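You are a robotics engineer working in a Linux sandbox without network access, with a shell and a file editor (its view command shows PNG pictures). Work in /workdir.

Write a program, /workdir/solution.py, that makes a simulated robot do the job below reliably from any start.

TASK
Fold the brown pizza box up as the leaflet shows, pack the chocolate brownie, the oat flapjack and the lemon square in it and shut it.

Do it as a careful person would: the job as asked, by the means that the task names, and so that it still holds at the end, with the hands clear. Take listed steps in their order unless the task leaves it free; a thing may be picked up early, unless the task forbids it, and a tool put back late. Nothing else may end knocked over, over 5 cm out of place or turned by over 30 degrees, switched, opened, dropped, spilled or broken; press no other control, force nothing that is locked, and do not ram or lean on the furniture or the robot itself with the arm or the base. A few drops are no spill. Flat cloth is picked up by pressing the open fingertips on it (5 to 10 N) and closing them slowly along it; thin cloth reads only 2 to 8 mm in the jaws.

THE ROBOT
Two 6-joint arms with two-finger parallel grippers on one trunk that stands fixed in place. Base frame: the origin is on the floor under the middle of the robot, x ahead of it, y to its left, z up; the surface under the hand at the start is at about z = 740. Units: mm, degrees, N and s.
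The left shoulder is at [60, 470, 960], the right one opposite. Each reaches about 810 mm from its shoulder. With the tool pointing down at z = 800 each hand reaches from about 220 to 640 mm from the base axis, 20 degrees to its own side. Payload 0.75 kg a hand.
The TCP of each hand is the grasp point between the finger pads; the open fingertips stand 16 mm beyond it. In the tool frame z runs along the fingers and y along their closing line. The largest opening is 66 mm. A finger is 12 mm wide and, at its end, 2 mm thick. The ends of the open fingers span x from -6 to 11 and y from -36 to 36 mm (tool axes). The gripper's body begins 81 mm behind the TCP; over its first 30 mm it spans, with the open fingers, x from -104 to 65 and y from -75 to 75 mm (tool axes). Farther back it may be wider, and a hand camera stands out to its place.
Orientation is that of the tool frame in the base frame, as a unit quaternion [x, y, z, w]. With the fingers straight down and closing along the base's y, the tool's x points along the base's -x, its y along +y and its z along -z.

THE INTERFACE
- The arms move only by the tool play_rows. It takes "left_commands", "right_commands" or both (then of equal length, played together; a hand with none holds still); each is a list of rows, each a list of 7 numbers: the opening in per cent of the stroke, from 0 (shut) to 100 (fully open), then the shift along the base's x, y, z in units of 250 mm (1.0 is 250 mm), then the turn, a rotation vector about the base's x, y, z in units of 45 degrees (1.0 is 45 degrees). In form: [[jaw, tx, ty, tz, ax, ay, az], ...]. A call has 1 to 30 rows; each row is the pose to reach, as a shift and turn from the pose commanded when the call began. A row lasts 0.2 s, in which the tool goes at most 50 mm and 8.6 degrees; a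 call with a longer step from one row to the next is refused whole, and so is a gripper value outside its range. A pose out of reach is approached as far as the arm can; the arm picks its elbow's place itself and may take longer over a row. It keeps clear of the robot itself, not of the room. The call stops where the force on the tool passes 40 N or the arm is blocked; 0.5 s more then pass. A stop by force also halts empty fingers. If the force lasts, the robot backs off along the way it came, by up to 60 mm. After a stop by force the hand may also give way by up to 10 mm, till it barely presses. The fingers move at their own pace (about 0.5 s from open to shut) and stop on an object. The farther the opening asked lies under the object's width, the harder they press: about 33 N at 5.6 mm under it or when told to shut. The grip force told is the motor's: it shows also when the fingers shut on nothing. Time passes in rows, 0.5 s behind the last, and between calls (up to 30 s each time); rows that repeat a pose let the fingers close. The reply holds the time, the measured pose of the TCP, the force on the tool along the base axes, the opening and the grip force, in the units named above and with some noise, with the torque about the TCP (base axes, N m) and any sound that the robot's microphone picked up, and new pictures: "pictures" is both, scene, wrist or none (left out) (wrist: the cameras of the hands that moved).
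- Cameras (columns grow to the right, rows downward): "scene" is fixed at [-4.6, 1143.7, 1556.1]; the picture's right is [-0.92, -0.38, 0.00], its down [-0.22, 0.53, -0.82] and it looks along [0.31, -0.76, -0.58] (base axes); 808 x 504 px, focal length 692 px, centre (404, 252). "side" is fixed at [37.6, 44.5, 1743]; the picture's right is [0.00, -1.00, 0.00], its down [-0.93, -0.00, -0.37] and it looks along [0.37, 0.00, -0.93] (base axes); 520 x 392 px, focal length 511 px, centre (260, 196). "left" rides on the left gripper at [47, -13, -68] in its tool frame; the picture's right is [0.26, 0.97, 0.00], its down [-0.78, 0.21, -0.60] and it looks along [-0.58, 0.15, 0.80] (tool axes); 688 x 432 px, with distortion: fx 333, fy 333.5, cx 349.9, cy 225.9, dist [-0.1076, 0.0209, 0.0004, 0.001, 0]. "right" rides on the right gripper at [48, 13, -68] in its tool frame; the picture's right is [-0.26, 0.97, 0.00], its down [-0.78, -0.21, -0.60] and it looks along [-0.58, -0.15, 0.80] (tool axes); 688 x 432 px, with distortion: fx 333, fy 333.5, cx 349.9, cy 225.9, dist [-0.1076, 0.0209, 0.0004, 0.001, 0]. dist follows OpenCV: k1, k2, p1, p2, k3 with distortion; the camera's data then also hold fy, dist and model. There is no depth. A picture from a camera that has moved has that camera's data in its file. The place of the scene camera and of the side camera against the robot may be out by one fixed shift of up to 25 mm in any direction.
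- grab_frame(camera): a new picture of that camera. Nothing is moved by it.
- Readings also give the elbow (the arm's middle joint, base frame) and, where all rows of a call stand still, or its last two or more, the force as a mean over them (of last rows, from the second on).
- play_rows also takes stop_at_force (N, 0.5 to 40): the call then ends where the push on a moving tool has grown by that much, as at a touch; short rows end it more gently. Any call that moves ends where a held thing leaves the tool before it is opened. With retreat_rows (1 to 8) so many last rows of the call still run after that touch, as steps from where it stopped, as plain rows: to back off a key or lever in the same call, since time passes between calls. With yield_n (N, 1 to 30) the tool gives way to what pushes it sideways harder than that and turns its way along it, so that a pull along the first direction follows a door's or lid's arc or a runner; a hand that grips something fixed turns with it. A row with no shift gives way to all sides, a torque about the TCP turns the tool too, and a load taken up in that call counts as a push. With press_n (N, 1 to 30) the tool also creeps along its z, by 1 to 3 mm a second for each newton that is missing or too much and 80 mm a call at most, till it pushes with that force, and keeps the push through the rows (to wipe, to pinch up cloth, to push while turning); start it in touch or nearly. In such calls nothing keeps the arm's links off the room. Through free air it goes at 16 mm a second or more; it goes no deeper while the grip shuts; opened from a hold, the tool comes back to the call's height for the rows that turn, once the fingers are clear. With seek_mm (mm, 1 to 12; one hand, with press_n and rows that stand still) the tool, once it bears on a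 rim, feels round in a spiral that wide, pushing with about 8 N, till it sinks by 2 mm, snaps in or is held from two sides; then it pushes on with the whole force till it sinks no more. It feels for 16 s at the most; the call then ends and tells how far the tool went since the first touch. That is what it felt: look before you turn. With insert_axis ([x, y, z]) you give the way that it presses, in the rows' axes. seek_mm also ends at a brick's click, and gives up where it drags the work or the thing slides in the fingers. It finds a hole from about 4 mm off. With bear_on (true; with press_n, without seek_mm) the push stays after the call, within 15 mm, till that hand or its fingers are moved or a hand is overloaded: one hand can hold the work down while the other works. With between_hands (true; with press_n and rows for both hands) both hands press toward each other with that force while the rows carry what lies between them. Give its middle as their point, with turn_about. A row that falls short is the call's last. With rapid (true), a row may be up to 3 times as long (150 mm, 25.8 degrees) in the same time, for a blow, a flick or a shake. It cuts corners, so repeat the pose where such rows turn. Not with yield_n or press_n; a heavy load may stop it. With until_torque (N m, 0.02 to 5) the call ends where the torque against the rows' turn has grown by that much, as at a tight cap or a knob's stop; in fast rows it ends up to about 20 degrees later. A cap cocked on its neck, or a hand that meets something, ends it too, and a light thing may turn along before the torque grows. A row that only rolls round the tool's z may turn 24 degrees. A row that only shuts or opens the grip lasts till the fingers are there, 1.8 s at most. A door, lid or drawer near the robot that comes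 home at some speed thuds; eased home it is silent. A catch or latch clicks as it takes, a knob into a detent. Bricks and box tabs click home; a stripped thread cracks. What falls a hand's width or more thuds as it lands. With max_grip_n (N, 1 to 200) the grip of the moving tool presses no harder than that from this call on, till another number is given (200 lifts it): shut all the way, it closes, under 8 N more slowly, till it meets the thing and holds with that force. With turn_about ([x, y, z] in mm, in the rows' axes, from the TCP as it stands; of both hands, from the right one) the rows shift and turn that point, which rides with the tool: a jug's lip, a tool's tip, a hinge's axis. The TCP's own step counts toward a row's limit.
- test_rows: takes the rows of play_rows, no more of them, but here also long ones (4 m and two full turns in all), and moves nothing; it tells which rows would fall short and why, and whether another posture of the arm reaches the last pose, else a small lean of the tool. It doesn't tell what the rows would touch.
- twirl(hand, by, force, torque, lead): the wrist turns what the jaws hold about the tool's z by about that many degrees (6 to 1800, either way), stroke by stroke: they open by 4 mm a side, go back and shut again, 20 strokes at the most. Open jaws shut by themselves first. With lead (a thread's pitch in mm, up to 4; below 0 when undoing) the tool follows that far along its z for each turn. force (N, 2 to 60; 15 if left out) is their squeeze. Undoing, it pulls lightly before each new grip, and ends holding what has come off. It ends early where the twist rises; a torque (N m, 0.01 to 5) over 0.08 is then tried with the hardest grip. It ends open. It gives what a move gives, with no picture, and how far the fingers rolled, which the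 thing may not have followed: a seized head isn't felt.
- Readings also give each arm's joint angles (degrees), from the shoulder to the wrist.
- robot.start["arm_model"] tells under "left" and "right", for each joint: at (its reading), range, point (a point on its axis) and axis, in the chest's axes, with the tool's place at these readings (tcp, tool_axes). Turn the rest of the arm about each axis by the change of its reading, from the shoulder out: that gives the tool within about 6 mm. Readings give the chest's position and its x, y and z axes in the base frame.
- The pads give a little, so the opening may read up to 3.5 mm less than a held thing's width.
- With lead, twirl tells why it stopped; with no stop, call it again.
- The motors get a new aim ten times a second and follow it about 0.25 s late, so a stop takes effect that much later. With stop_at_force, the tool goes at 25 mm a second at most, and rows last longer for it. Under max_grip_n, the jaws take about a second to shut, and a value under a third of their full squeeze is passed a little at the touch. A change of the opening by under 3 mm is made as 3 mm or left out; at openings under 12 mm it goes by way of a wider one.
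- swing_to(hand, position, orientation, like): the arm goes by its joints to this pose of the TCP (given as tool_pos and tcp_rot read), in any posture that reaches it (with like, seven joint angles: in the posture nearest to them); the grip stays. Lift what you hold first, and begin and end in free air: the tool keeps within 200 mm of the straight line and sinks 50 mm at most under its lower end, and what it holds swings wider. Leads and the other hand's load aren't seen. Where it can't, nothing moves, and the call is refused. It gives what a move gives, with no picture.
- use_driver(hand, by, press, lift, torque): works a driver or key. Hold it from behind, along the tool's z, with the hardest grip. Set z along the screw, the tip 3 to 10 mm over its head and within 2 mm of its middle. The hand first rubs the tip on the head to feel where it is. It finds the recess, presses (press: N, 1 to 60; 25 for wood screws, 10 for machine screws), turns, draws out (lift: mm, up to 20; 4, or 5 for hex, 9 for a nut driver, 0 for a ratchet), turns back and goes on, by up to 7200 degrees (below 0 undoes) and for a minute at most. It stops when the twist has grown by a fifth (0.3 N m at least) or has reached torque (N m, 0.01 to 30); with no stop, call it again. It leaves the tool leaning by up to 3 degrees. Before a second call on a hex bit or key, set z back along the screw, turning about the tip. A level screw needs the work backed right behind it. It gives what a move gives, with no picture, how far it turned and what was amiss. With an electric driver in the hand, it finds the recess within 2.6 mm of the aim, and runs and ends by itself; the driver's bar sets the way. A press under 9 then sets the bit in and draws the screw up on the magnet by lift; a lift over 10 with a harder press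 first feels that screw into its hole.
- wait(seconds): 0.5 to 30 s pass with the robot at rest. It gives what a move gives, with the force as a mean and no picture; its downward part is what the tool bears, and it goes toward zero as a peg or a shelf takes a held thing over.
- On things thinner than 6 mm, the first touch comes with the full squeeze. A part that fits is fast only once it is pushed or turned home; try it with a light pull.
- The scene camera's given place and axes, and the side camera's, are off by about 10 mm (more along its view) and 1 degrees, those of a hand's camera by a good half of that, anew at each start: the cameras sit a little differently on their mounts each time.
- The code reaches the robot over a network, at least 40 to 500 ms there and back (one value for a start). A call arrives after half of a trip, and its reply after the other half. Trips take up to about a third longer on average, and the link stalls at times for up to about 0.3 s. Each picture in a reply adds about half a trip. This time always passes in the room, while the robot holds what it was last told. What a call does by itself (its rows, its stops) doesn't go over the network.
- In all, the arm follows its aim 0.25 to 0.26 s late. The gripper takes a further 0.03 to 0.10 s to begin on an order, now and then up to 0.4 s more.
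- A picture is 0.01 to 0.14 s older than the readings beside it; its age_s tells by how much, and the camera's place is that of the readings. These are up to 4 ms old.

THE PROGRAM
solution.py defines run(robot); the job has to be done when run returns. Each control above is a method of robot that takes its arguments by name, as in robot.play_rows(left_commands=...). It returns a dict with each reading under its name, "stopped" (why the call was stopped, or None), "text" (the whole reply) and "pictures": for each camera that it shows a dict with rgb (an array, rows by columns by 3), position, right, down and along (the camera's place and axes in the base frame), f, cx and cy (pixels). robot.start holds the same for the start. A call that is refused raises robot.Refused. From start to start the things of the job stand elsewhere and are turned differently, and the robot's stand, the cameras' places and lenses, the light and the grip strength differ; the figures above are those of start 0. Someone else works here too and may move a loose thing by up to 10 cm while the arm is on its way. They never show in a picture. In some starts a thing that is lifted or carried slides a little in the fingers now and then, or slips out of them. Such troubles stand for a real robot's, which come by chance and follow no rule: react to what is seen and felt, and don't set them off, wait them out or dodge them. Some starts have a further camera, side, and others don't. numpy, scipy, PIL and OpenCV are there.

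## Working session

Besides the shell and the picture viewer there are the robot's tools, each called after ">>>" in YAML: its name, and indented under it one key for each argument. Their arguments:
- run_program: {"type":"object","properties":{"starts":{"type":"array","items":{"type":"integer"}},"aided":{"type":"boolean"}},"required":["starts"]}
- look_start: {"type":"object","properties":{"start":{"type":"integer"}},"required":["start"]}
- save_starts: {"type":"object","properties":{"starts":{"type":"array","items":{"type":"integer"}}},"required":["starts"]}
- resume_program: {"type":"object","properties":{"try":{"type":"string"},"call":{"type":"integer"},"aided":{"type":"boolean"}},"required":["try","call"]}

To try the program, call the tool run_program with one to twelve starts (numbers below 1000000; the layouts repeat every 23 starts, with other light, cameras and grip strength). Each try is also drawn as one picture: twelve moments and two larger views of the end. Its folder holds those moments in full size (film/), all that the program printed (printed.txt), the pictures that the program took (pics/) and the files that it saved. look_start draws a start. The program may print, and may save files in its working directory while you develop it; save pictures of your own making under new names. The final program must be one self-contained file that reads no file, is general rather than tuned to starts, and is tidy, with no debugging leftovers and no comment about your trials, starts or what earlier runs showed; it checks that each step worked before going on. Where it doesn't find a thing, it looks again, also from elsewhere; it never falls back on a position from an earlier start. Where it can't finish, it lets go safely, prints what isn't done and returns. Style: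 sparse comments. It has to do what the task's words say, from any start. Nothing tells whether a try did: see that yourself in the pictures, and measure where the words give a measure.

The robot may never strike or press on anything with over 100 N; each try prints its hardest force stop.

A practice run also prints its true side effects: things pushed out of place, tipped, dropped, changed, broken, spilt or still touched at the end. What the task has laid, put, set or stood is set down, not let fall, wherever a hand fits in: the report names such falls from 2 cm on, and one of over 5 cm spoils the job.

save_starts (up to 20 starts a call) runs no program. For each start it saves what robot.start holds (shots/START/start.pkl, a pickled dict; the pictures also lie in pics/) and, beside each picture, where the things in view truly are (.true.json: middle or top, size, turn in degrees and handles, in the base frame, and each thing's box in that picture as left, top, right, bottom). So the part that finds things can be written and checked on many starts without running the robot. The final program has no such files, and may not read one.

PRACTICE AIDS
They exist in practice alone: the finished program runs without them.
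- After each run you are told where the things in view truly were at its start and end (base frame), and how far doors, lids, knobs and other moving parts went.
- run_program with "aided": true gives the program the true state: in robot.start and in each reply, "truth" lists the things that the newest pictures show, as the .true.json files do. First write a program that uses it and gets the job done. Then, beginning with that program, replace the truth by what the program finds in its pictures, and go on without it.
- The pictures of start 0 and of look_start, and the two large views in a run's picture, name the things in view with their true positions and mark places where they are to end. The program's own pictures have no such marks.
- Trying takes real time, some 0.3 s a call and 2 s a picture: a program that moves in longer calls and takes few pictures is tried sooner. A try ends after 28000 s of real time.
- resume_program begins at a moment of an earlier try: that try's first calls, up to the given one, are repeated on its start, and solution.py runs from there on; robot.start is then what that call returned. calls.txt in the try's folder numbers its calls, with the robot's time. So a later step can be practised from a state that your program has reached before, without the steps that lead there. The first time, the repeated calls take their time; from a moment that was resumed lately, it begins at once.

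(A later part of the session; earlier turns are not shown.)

>>> run_program:
  starts: [100,101,102,103,104,105]

```text
start 100: the program ran to its end; ended at 2304 s after 968 calls; force stops 3, the hardest at 40 N; side effects: none; picture: runs/111_start100/film.png
truly, at the start (base frame, mm): brown pizza box middle [377.0, 170.0, 741.0], turned -36.0 degrees; chocolate brownie middle [462.0, -56.0, 758.0], turned -153.0 degrees; brown pizza box inside top [378.0, 171.0, 743.0], turned -36.0 degrees; oat flapjack middle [491.0, -131.0, 757.0], turned -163.0 degrees; lemon square middle [520.0, -205.0, 757.0], turned -156.0 degrees; brown pizza box front wall middle [311.0, 78.0, 741.0], turned to -0.0 degrees (shut 90.0, open 0.0); brown pizza box left side middle [290.0, 233.0, 741.0], turned to 0.0 degrees (shut 90.0, open 0.0); brown pizza box wall top middle [294.0, 56.0, 741.0], turned to -0.0 degrees (shut 90.0, open 0.0); brown pizza box left front ear middle [222.0, 140.0, 741.0], turned to -0.0 degrees (shut 90.0, open 0.0); brown pizza box inner wall middle [279.0, 34.0, 741.0], turned to 0.0 degrees (shut 90.0, open 0.0); brown pizza box right side middle [465.0, 106.0, 741.0], turned to 0.0 degrees (shut 90.0, open 0.0); brown pizza box right front ear middle [397.0, 13.0, 741.0], turned to -0.0 degrees (shut 90.0, open 0.0); brown pizza box back wall middle [444.0, 261.0, 741.0], turned to -0.0 degrees (shut 90.0, open 0.0); brown pizza box left back ear middle [356.0, 324.0, 741.0], turned to 0.0 degrees (shut 90.0, open 0.0); white serving board middle [491.0, -131.0, 744.0], turned -159.0 degrees; brown pizza box right back ear middle [531.0, 197.0, 741.0], turned to 0.0 degrees (shut 90.0, open 0.0)
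truly, at the end (base frame, mm): brown pizza box middle [402.0, 106.0, 741.0], turned -1.0 degrees; chocolate brownie middle [366.0, 89.0, 753.0], turned -178.0 degrees; brown pizza box inside top [402.0, 108.0, 743.0], turned -1.0 degrees; oat flapjack middle [433.0, 75.0, 752.0], turned -94.0 degrees; lemon square middle [399.0, 147.0, 752.0], turned -116.0 degrees; brown pizza box lid middle [402.0, 112.0, 788.0], turned to 92.2 degrees (shut 90.0, open 0.0); brown pizza box left lid wing middle [323.0, 110.0, 769.0], turned to 92.7 degrees (shut 90.0, open 0.0); brown pizza box left side middle [318.0, 107.0, 766.0], turned to 89.6 degrees (shut 90.0, open 0.0); brown pizza box left back ear middle [346.0, 192.0, 766.0], turned to 90.4 degrees (shut 90.0, open 0.0); brown pizza box back wall middle [403.0, 196.0, 766.0], turned to 88.8 degrees (shut 90.0, open 0.0); brown pizza box wall top middle [401.0, 20.0, 790.0], turned to 90.5 degrees (shut 90.0, open 0.0); brown pizza box left front ear middle [346.0, 21.0, 766.0], turned to 89.6 degrees (shut 90.0, open 0.0); brown pizza box lid flap middle [401.0, 28.0, 767.0], turned to 87.8 degrees (shut 90.0, open 0.0); brown pizza box inner wall middle [401.0, 24.0, 766.0], turned to 88.7 degrees (shut 90.0, open 0.0); brown pizza box front wall middle [401.0, 17.0, 766.0], turned to 89.4 degrees (shut 90.0, open 0.0); brown pizza box right back ear middle [460.0, 192.0, 766.0], turned to 89.5 degrees (shut 90.0, open 0.0)
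truly, parts that move: brown pizza box front wall turns from 90 (shut) to 0 (open) degrees: -0 at the start, -1.9 to 90.5 on the way, 89.4 at the end; brown pizza box left side turns from 90 (shut) to 0 (open) degrees: 0 at the start, 0 to 141.3 on the way, 89.6 at the end; brown pizza box wall top turns from 90 (shut) to 0 (open) degrees: -0 at the start, -0.3 to 97.6 on the way, 90.5 at the end; brown pizza box left front ear turns from 90 (shut) to 0 (open) degrees: -0 at the start, -11.2 to 154.8 on the way, 89.6 at the end; brown pizza box inner wall turns from 90 (shut) to 0 (open) degrees: 0 at the start, -0.4 to 109.6 on the way, 88.7 at the end; brown pizza box right side turns from 90 (shut) to 0 (open) degrees: 0 at the start, 0 to 140.2 on the way, 89.3 at the end; brown pizza box right front ear turns from 90 (shut) to 0 (open) degrees: -0 at the start, -8.4 to 154.1 on the way, 89.6 at the end; brown pizza box back wall turns from 90 (shut) to 0 (open) degrees: -0 at the start, -0.3 to 90.5 on the way, 88.8 at the end
The box is folded, packed and shut.

start 101: the program ran to its end; ended at 1981 s after 789 calls; force stops 1, the hardest at 40 N; side effects: none; picture: runs/111_start101/film.png
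truly, at the start (base frame, mm): brown pizza box middle [468.0, 246.0, 741.0], turned -13.0 degrees; chocolate brownie middle [461.0, -99.0, 758.0], turned -126.0 degrees; brown pizza box inside top [468.0, 248.0, 743.0], turned -13.0 degrees; oat flapjack middle [521.0, -152.0, 757.0], turned -136.0 degrees; lemon square middle [580.0, -206.0, 757.0], turned -129.0 degrees; brown pizza box left side middle [362.0, 270.0, 741.0], turned to 0.0 degrees (shut 90.0, open 0.0); brown pizza box left front ear middle [337.0, 158.0, 741.0], turned to -0.0 degrees (shut 90.0, open 0.0); brown pizza box front wall middle [443.0, 136.0, 741.0], turned to -0.0 degrees (shut 90.0, open 0.0); brown pizza box wall top middle [437.0, 109.0, 741.0], turned to -0.0 degrees (shut 90.0, open 0.0); brown pizza box inner wall middle [431.0, 83.0, 741.0], turned to 0.0 degrees (shut 90.0, open 0.0); white serving board middle [521.0, -152.0, 744.0], turned -132.0 degrees; brown pizza box left back ear middle [388.0, 380.0, 741.0], turned to 0.0 degrees (shut 90.0, open 0.0); brown pizza box back wall middle [493.0, 357.0, 741.0], turned to -0.0 degrees (shut 90.0, open 0.0); brown pizza box right side middle [573.0, 222.0, 741.0], turned to 0.0 degrees (shut 90.0, open 0.0); brown pizza box right front ear middle [548.0, 110.0, 741.0], turned to -0.0 degrees (shut 90.0, open 0.0); brown pizza box right back ear middle [598.0, 332.0, 741.0], turned to 0.0 degrees (shut 90.0, open 0.0)
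truly, at the end (base frame, mm): brown pizza box middle [376.0, 67.0, 741.0], turned 0.0 degrees; chocolate brownie middle [352.0, 32.0, 753.0], turned -64.0 degrees; brown pizza box inside top [376.0, 69.0, 743.0], turned 0.0 degrees; oat flapjack middle [342.0, 104.0, 752.0], turned -92.0 degrees; lemon square middle [412.0, 48.0, 752.0], turned -100.0 degrees; brown pizza box left back ear middle [319.0, 153.0, 766.0], turned to 90.0 degrees (shut 90.0, open 0.0); brown pizza box back wall middle [376.0, 157.0, 766.0], turned to 88.4 degrees (shut 90.0, open 0.0); brown pizza box lid middle [376.0, 73.0, 788.0], turned to 92.3 degrees (shut 90.0, open 0.0); brown pizza box right back ear middle [433.0, 153.0, 766.0], turned to 89.5 degrees (shut 90.0, open 0.0); brown pizza box left lid wing middle [298.0, 70.0, 770.0], turned to 96.1 degrees (shut 90.0, open 0.0); brown pizza box left side middle [292.0, 67.0, 766.0], turned to 89.3 degrees (shut 90.0, open 0.0); brown pizza box right lid wing middle [453.0, 70.0, 770.0], turned to 97.3 degrees (shut 90.0, open 0.0); brown pizza box right side middle [460.0, 67.0, 766.0], turned to 89.3 degrees (shut 90.0, open 0.0); brown pizza box wall top middle [376.0, -19.0, 790.0], turned to 90.4 degrees (shut 90.0, open 0.0); brown pizza box lid flap middle [376.0, -11.0, 768.0], turned to 87.5 degrees (shut 90.0, open 0.0); brown pizza box left front ear middle [321.0, -19.0, 766.0], turned to 89.6 degrees (shut 90.0, open 0.0)
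truly, parts that move: brown pizza box left side turns from 90 (shut) to 0 (open) degrees: 0 at the start, 0 to 147.4 on the way, 89.3 at the end; brown pizza box left front ear turns from 90 (shut) to 0 (open) degrees: -0 at the start, -27.3 to 156.2 on the way, 89.6 at the end; brown pizza box front wall turns from 90 (shut) to 0 (open) degrees: -0 at the start, -1.8 to 90.5 on the way, 89.4 at the end; brown pizza box wall top turns from 90 (shut) to 0 (open) degrees: -0 at the start, -0.3 to 99.3 on the way, 90.4 at the end; brown pizza box inner wall turns from 90 (shut) to 0 (open) degrees: 0 at the start, -1 to 108 on the way, 88.7 at the end; brown pizza box left back ear turns from 90 (shut) to 0 (open) degrees: 0 at the start, -27.8 to 156.2 on the way, 90 at the end; brown pizza box back wall turns from 90 (shut) to 0 (open) degrees: -0 at the start, -0.7 to 90.5 on the way, 88.4 at the end; brown pizza box right side turns from 90 (shut) to 0 (open) degrees: 0 at the start, 0 to 140.9 on the way, 89.3 at the end
The box is folded, packed and shut.

start 102: the program ran to its end; ended at 2052 s after 748 calls; force stops 0; side effects: none; picture: runs/111_start102/film.png
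truly, at the start (base frame, mm): brown pizza box middle [382.0, 184.0, 741.0], turned -19.0 degrees; chocolate brownie middle [324.0, -297.0, 758.0], turned -24.0 degrees; brown pizza box inside top [383.0, 186.0, 743.0], turned -19.0 degrees; oat flapjack middle [364.0, -227.0, 757.0], turned -34.0 degrees; lemon square middle [403.0, -158.0, 757.0], turned -27.0 degrees; white serving board middle [364.0, -227.0, 744.0], turned -30.0 degrees; brown pizza box inner wall middle [328.0, 26.0, 741.0], turned to 0.0 degrees (shut 90.0, open 0.0); brown pizza box wall top middle [336.0, 52.0, 741.0], turned to -0.0 degrees (shut 90.0, open 0.0); brown pizza box front wall middle [345.0, 77.0, 741.0], turned to -0.0 degrees (shut 90.0, open 0.0); brown pizza box left front ear middle [243.0, 111.0, 741.0], turned to -0.0 degrees (shut 90.0, open 0.0); brown pizza box right front ear middle [447.0, 41.0, 741.0], turned to -0.0 degrees (shut 90.0, open 0.0); brown pizza box left side middle [280.0, 220.0, 741.0], turned to 0.0 degrees (shut 90.0, open 0.0); brown pizza box right side middle [485.0, 149.0, 741.0], turned to 0.0 degrees (shut 90.0, open 0.0); brown pizza box back wall middle [419.0, 292.0, 741.0], turned to -0.0 degrees (shut 90.0, open 0.0); brown pizza box left back ear middle [317.0, 326.0, 741.0], turned to 0.0 degrees (shut 90.0, open 0.0); brown pizza box right back ear middle [521.0, 256.0, 741.0], turned to 0.0 degrees (shut 90.0, open 0.0)
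truly, at the end (base frame, mm): brown pizza box middle [397.0, 100.0, 741.0], turned -2.0 degrees; chocolate brownie middle [375.0, 66.0, 753.0], turned -3.0 degrees; brown pizza box inside top [397.0, 101.0, 743.0], turned -2.0 degrees; oat flapjack middle [366.0, 137.0, 752.0], turned -73.0 degrees; lemon square middle [435.0, 120.0, 752.0], turned -2.0 degrees; brown pizza box lid middle [397.0, 107.0, 789.0], turned to 92.9 degrees (shut 90.0, open 0.0); brown pizza box left lid wing middle [320.0, 107.0, 770.0], turned to 96.0 degrees (shut 90.0, open 0.0); brown pizza box left side middle [313.0, 103.0, 766.0], turned to 89.6 degrees (shut 90.0, open 0.0); brown pizza box left back ear middle [343.0, 188.0, 766.0], turned to 90.1 degrees (shut 90.0, open 0.0); brown pizza box wall top middle [394.0, 14.0, 789.0], turned to 90.6 degrees (shut 90.0, open 0.0); brown pizza box back wall middle [401.0, 190.0, 766.0], turned to 87.5 degrees (shut 90.0, open 0.0); brown pizza box left front ear middle [339.0, 16.0, 766.0], turned to 89.6 degrees (shut 90.0, open 0.0); brown pizza box lid flap middle [394.0, 22.0, 769.0], turned to 86.7 degrees (shut 90.0, open 0.0); brown pizza box inner wall middle [394.0, 18.0, 766.0], turned to 88.5 degrees (shut 90.0, open 0.0); brown pizza box front wall middle [394.0, 10.0, 766.0], turned to 89.4 degrees (shut 90.0, open 0.0); brown pizza box right back ear middle [458.0, 183.0, 766.0], turned to 89.7 degrees (shut 90.0, open 0.0)
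truly, parts that move: brown pizza box inner wall turns from 90 (shut) to 0 (open) degrees: 0 at the start, -0.1 to 108.7 on the way, 88.5 at the end; brown pizza box wall top turns from 90 (shut) to 0 (open) degrees: -0 at the start, -0.3 to 103.4 on the way, 90.6 at the end; brown pizza box front wall turns from 90 (shut) to 0 (open) degrees: -0 at the start, -1.6 to 90.6 on the way, 89.4 at the end; brown pizza box left front ear turns from 90 (shut) to 0 (open) degrees: -0 at the start, -27.8 to 154.7 on the way, 89.6 at the end; brown pizza box right front ear turns from 90 (shut) to 0 (open) degrees: -0 at the start, -8.3 to 153.3 on the way, 89.6 at the end; brown pizza box left side turns from 90 (shut) to 0 (open) degrees: 0 at the start, 0 to 147.9 on the way, 89.6 at the end; brown pizza box right side turns from 90 (shut) to 0 (open) degrees: 0 at the start, 0 to 140.1 on the way, 89.3 at the end; brown pizza box back wall turns from 90 (shut) to 0 (open) degrees: -0 at the start, -0.7 to 90.5 on the way, 87.5 at the end
The box is folded, packed and shut.

start 103: the program ran to its end; ended at 1987 s after 744 calls; force stops 0; side effects: none; picture: runs/111_start103/film.png
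truly, at the start (base frame, mm): brown pizza box middle [459.0, 170.0, 741.0], turned 35.0 degrees; chocolate brownie middle [592.0, -168.0, 758.0], turned 67.0 degrees; brown pizza box inside top [458.0, 171.0, 743.0], turned 35.0 degrees; oat flapjack middle [522.0, -129.0, 757.0], turned 57.0 degrees; lemon square middle [452.0, -91.0, 757.0], turned 64.0 degrees; brown pizza box left side middle [371.0, 108.0, 741.0], turned to 0.0 degrees (shut 90.0, open 0.0); brown pizza box left back ear middle [306.0, 200.0, 741.0], turned to 0.0 degrees (shut 90.0, open 0.0); white serving board middle [522.0, -129.0, 744.0], turned 61.0 degrees; brown pizza box back wall middle [394.0, 263.0, 741.0], turned to -0.0 degrees (shut 90.0, open 0.0); brown pizza box left front ear middle [437.0, 14.0, 741.0], turned to -0.0 degrees (shut 90.0, open 0.0); brown pizza box left lid wing middle [250.0, 297.0, 741.0], turned to 0.0 degrees (shut 90.0, open 0.0); brown pizza box front wall middle [525.0, 77.0, 741.0], turned to -0.0 degrees (shut 90.0, open 0.0); brown pizza box wall top middle [540.0, 55.0, 741.0], turned to -0.0 degrees (shut 90.0, open 0.0); brown pizza box lid middle [332.0, 351.0, 741.0], turned to 0.0 degrees (shut 90.0, open 0.0); brown pizza box right side middle [548.0, 232.0, 741.0], turned to 0.0 degrees (shut 90.0, open 0.0); brown pizza box inner wall middle [556.0, 33.0, 741.0], turned to 0.0 degrees (shut 90.0, open 0.0)
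truly, at the end (base frame, mm): brown pizza box middle [368.0, 75.0, 741.0], turned 0.0 degrees; chocolate brownie middle [347.0, 121.0, 753.0], turned 87.0 degrees; brown pizza box inside top [368.0, 76.0, 743.0], turned 0.0 degrees; oat flapjack middle [333.0, 46.0, 752.0], turned 83.0 degrees; lemon square middle [403.0, 39.0, 752.0], turned 76.0 degrees; brown pizza box lid middle [368.0, 82.0, 788.0], turned to 93.2 degrees (shut 90.0, open 0.0); brown pizza box left lid wing middle [290.0, 79.0, 770.0], turned to 95.5 degrees (shut 90.0, open 0.0); brown pizza box left back ear middle [311.0, 161.0, 766.0], turned to 89.4 degrees (shut 90.0, open 0.0); brown pizza box left side middle [284.0, 75.0, 766.0], turned to 89.3 degrees (shut 90.0, open 0.0); brown pizza box back wall middle [368.0, 165.0, 766.0], turned to 87.4 degrees (shut 90.0, open 0.0); brown pizza box wall top middle [368.0, -11.0, 789.0], turned to 90.6 degrees (shut 90.0, open 0.0); brown pizza box right back ear middle [425.0, 161.0, 766.0], turned to 89.4 degrees (shut 90.0, open 0.0); brown pizza box left front ear middle [313.0, -11.0, 766.0], turned to 89.6 degrees (shut 90.0, open 0.0); brown pizza box lid flap middle [368.0, -3.0, 768.0], turned to 86.4 degrees (shut 90.0, open 0.0); brown pizza box right lid wing middle [445.0, 79.0, 770.0], turned to 96.5 degrees (shut 90.0, open 0.0); brown pizza box inner wall middle [368.0, -7.0, 766.0], turned to 88.5 degrees (shut 90.0, open 0.0)
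truly, parts that move: brown pizza box left side turns from 90 (shut) to 0 (open) degrees: 0 at the start, 0 to 141.3 on the way, 89.3 at the end; brown pizza box left back ear turns from 90 (shut) to 0 (open) degrees: 0 at the start, -11.2 to 155.8 on the way, 89.4 at the end; brown pizza box back wall turns from 90 (shut) to 0 (open) degrees: -0 at the start, -0.7 to 90.5 on the way, 87.4 at the end; brown pizza box left front ear turns from 90 (shut) to 0 (open) degrees: -0 at the start, -10.9 to 155.1 on the way, 89.6 at the end; brown pizza box left lid wing turns from 90 (shut) to 0 (open) degrees: 0 at the start, 0 to 159.8 on the way, 95.5 at the end; brown pizza box front wall turns from 90 (shut) to 0 (open) degrees: -0 at the start, -0.8 to 90.6 on the way, 89.4 at the end; brown pizza box wall top turns from 90 (shut) to 0 (open) degrees: -0 at the start, -2.1 to 96.7 on the way, 90.6 at the end; brown pizza box lid turns from 90 (shut) to 0 (open) degrees: 0 at the start, -0.7 to 93.2 on the way, 93.2 at the end
The box is folded, packed and shut.

start 104: the program ran to its end; ended at 2346 s after 950 calls; force stops 2, the hardest at 40 N; side effects: none; picture: runs/111_start104/film.png
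truly, at the start (base frame, mm): brown pizza box middle [505.0, 173.0, 741.0], turned -2.0 degrees; chocolate brownie middle [377.0, -156.0, 758.0], turned -148.0 degrees; brown pizza box inside top [505.0, 174.0, 743.0], turned -2.0 degrees; oat flapjack middle [412.0, -228.0, 757.0], turned -158.0 degrees; lemon square middle [448.0, -299.0, 757.0], turned -151.0 degrees; white serving board middle [412.0, -228.0, 744.0], turned -154.0 degrees; brown pizza box left front ear middle [392.0, 62.0, 741.0], turned to -0.0 degrees (shut 90.0, open 0.0); brown pizza box left side middle [397.0, 177.0, 741.0], turned to 0.0 degrees (shut 90.0, open 0.0); brown pizza box front wall middle [500.0, 59.0, 741.0], turned to -0.0 degrees (shut 90.0, open 0.0); brown pizza box wall top middle [499.0, 32.0, 741.0], turned to -0.0 degrees (shut 90.0, open 0.0); brown pizza box inner wall middle [498.0, 5.0, 741.0], turned to 0.0 degrees (shut 90.0, open 0.0); brown pizza box left back ear middle [401.0, 289.0, 741.0], turned to 0.0 degrees (shut 90.0, open 0.0); brown pizza box right front ear middle [608.0, 54.0, 741.0], turned to -0.0 degrees (shut 90.0, open 0.0); brown pizza box back wall middle [509.0, 286.0, 741.0], turned to -0.0 degrees (shut 90.0, open 0.0); brown pizza box right side middle [613.0, 169.0, 741.0], turned to 0.0 degrees (shut 90.0, open 0.0); brown pizza box left lid wing middle [415.0, 401.0, 741.0], turned to 0.0 degrees (shut 90.0, open 0.0)
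truly, at the end (base frame, mm): brown pizza box middle [402.0, 108.0, 741.0], turned -1.0 degrees; chocolate brownie middle [381.0, 73.0, 753.0], turned -121.0 degrees; brown pizza box inside top [402.0, 110.0, 743.0], turned -1.0 degrees; oat flapjack middle [369.0, 143.0, 752.0], turned 124.0 degrees; lemon square middle [436.0, 111.0, 752.0], turned 178.0 degrees; brown pizza box lid middle [402.0, 115.0, 789.0], turned to 92.8 degrees (shut 90.0, open 0.0); brown pizza box left lid wing middle [323.0, 113.0, 770.0], turned to 90.7 degrees (shut 90.0, open 0.0); brown pizza box left side middle [318.0, 109.0, 766.0], turned to 90.0 degrees (shut 90.0, open 0.0); brown pizza box left back ear middle [346.0, 194.0, 765.0], turned to 90.1 degrees (shut 90.0, open 0.0); brown pizza box wall top middle [401.0, 22.0, 790.0], turned to 90.4 degrees (shut 90.0, open 0.0); brown pizza box back wall middle [403.0, 198.0, 766.0], turned to 87.4 degrees (shut 90.0, open 0.0); brown pizza box left front ear middle [346.0, 23.0, 766.0], turned to 89.6 degrees (shut 90.0, open 0.0); brown pizza box lid flap middle [401.0, 30.0, 769.0], turned to 86.8 degrees (shut 90.0, open 0.0); brown pizza box inner wall middle [401.0, 26.0, 766.0], turned to 88.8 degrees (shut 90.0, open 0.0); brown pizza box front wall middle [401.0, 19.0, 766.0], turned to 89.4 degrees (shut 90.0, open 0.0); brown pizza box right back ear middle [460.0, 193.0, 766.0], turned to 89.4 degrees (shut 90.0, open 0.0)
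truly, parts that move: brown pizza box left front ear turns from 90 (shut) to 0 (open) degrees: -0 at the start, -27.8 to 155.3 on the way, 89.6 at the end; brown pizza box left side turns from 90 (shut) to 0 (open) degrees: 0 at the start, 0 to 147.9 on the way, 90 at the end; brown pizza box front wall turns from 90 (shut) to 0 (open) degrees: -0 at the start, -2.6 to 90.5 on the way, 89.4 at the end; brown pizza box wall top turns from 90 (shut) to 0 (open) degrees: -0 at the start, -0.3 to 96.5 on the way, 90.4 at the end; brown pizza box inner wall turns from 90 (shut) to 0 (open) degrees: 0 at the start, -0.8 to 103.3 on the way, 88.8 at the end; brown pizza box left back ear turns from 90 (shut) to 0 (open) degrees: 0 at the start, -27.8 to 155.8 on the way, 90.1 at the end; brown pizza box right front ear turns from 90 (shut) to 0 (open) degrees: -0 at the start, -4.7 to 149.8 on the way, 89.6 at the end; brown pizza box back wall turns from 90 (shut) to 0 (open) degrees: -0 at the start, -0.9 to 90.5 on the way, 87.4 at the end
The box is folded, packed and shut.

start 105: the program ran to its end; ended at 2520 s after 860 calls; force stops 0; side effects: none; picture: runs/111_start105/film.png
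truly, at the start (base frame, mm): brown pizza box middle [450.0, 52.0, 741.0], turned 17.0 degrees; chocolate brownie middle [497.0, -303.0, 758.0], turned -35.0 degrees; brown pizza box inside top [450.0, 54.0, 743.0], turned 17.0 degrees; oat flapjack middle [549.0, -242.0, 757.0], turned -45.0 degrees; lemon square middle [601.0, -182.0, 757.0], turned -38.0 degrees; brown pizza box left back ear middle [314.0, 128.0, 741.0], turned to 0.0 degrees (shut 90.0, open 0.0); brown pizza box left side middle [347.0, 20.0, 741.0], turned to 0.0 degrees (shut 90.0, open 0.0); brown pizza box back wall middle [417.0, 160.0, 741.0], turned to -0.0 degrees (shut 90.0, open 0.0); brown pizza box left lid wing middle [290.0, 238.0, 741.0], turned to 0.0 degrees (shut 90.0, open 0.0); brown pizza box lid middle [385.0, 264.0, 741.0], turned to -0.0 degrees (shut 90.0, open 0.0); brown pizza box left front ear middle [380.0, -90.0, 741.0], turned to -0.0 degrees (shut 90.0, open 0.0); brown pizza box right back ear middle [520.0, 191.0, 741.0], turned to 0.0 degrees (shut 90.0, open 0.0); brown pizza box front wall middle [483.0, -56.0, 741.0], turned to -0.0 degrees (shut 90.0, open 0.0); brown pizza box right side middle [553.0, 84.0, 741.0], turned to 0.0 degrees (shut 90.0, open 0.0); white serving board middle [549.0, -242.0, 744.0], turned -41.0 degrees; brown pizza box wall top middle [491.0, -82.0, 741.0], turned to -0.0 degrees (shut 90.0, open 0.0)
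truly, at the end (base frame, mm): brown pizza box middle [404.0, -8.0, 741.0], turned 0.0 degrees; chocolate brownie middle [365.0, -26.0, 753.0], turned -91.0 degrees; brown pizza box inside top [404.0, -6.0, 743.0], turned 0.0 degrees; oat flapjack middle [436.0, -37.0, 752.0], turned -66.0 degrees; lemon square middle [402.0, 34.0, 752.0], turned -10.0 degrees; brown pizza box left lid wing middle [327.0, -3.0, 770.0], turned to 96.5 degrees (shut 90.0, open 0.0); brown pizza box lid middle [404.0, -1.0, 789.0], turned to 92.5 degrees (shut 90.0, open 0.0); brown pizza box left side middle [320.0, -7.0, 766.0], turned to 89.6 degrees (shut 90.0, open 0.0); brown pizza box left back ear middle [348.0, 78.0, 766.0], turned to 90.5 degrees (shut 90.0, open 0.0); brown pizza box back wall middle [405.0, 82.0, 766.0], turned to 87.9 degrees (shut 90.0, open 0.0); brown pizza box wall top middle [403.0, -94.0, 790.0], turned to 90.1 degrees (shut 90.0, open 0.0); brown pizza box left front ear middle [349.0, -93.0, 766.0], turned to 89.6 degrees (shut 90.0, open 0.0); brown pizza box lid flap middle [404.0, -86.0, 769.0], turned to 87.2 degrees (shut 90.0, open 0.0); brown pizza box right back ear middle [462.0, 78.0, 766.0], turned to 89.4 degrees (shut 90.0, open 0.0); brown pizza box inner wall middle [404.0, -90.0, 766.0], turned to 89.0 degrees (shut 90.0, open 0.0); brown pizza box front wall middle [403.0, -97.0, 766.0], turned to 89.4 degrees (shut 90.0, open 0.0)
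truly, parts that move: brown pizza box left back ear turns from 90 (shut) to 0 (open) degrees: 0 at the start, -21.7 to 156.2 on the way, 90.5 at the end; brown pizza box left side turns from 90 (shut) to 0 (open) degrees: 0 at the start, 0 to 145.4 on the way, 89.6 at the end; brown pizza box back wall turns from 90 (shut) to 0 (open) degrees: -0 at the start, -0.6 to 90.5 on the way, 87.9 at the end; brown pizza box left lid wing turns from 90 (shut) to 0 (open) degrees: 0 at the start, 0 to 164.2 on the way, 96.5 at the end; brown pizza box lid turns from 90 (shut) to 0 (open) degrees: -0 at the start, -0.8 to 92.5 on the way, 92.5 at the end; brown pizza box left front ear turns from 90 (shut) to 0 (open) degrees: -0 at the start, -21.3 to 155.3 on the way, 89.6 at the end; brown pizza box right back ear turns from 90 (shut) to 0 (open) degrees: 0 at the start, -13.3 to 155.1 on the way, 89.4 at the end; brown pizza box front wall turns from 90 (shut) to 0 (open) degrees: -0 at the start, -1.7 to 90.5 on the way, 89.4 at the end
The box is folded, packed and shut.
```

View /workdir/runs/111_start100/film.png

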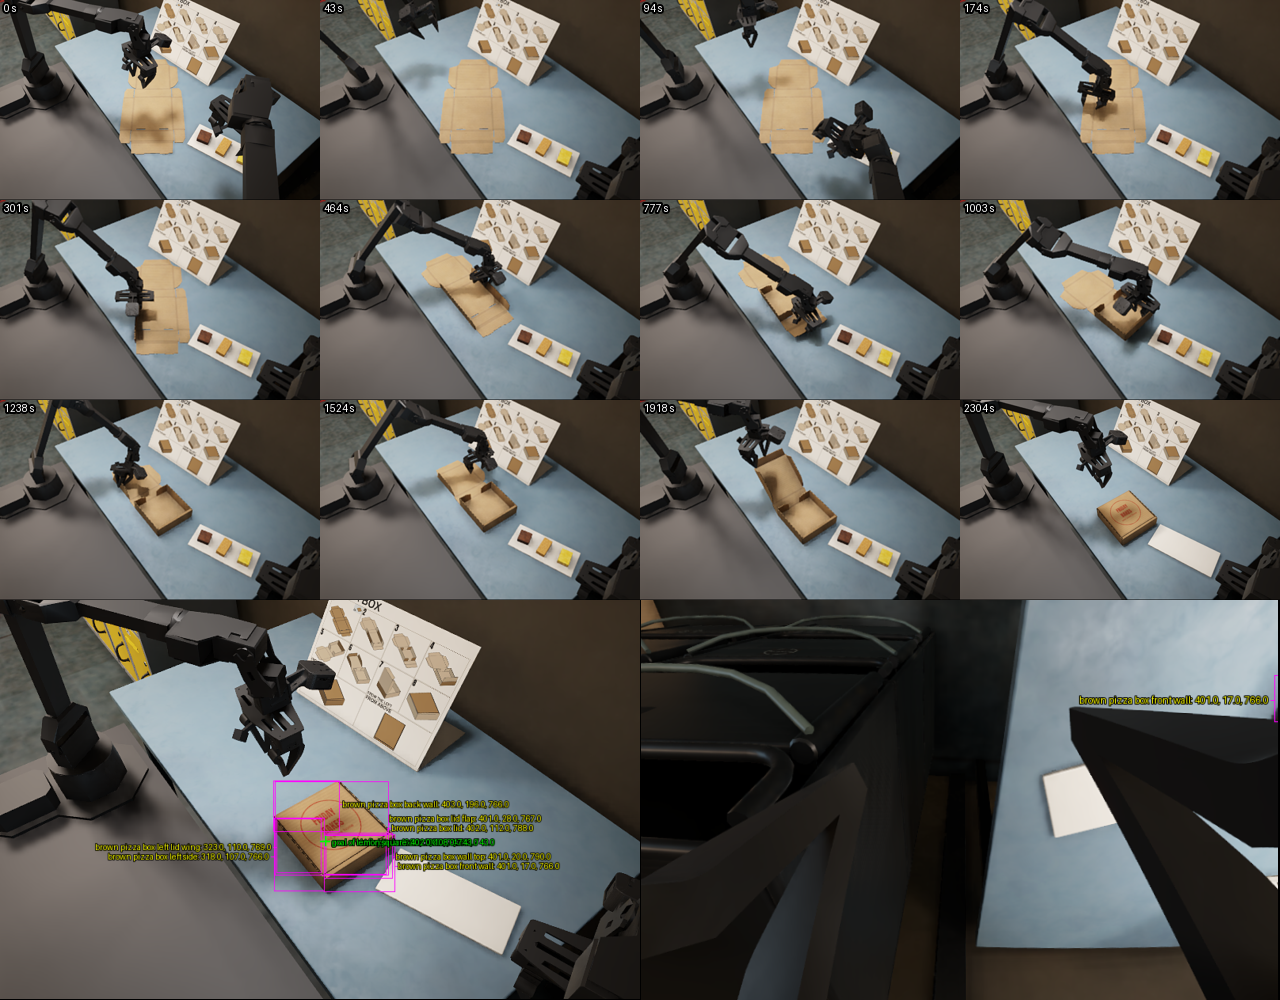

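```bash
cd /workdir && ls runs/111_start100 runs/111_start100/film && for s in 100 101 102 103 104 105; do echo == $s; cat runs/111_start$s/printed.txt; grep -n -i "stop" runs/111_start$s/calls.txt | cut -c1-260; done; cp solution.py tmp/solution_111.py; cp -r src src_bak15
```

```text
runs/111_start100:
calls.txt
film
film.png
pics
printed.txt
solution.py

runs/111_start100/film:
00_0s.png
01_43s.png
02_94s.png
03_174s.png
04_301s.png
05_464s.png
06_777s.png
07_1003s.png
08_1238s.png
09_1524s.png
10_1918s.png
11_2304s.png
== 100
The box is folded, packed and shut.
== 101
The box is folded, packed and shut.
== 102
The box is folded, packed and shut.
== 103
The box is folded, packed and shut.
== 104
The box is folded, packed and shut.
== 105
The box is folded, packed and shut.
```

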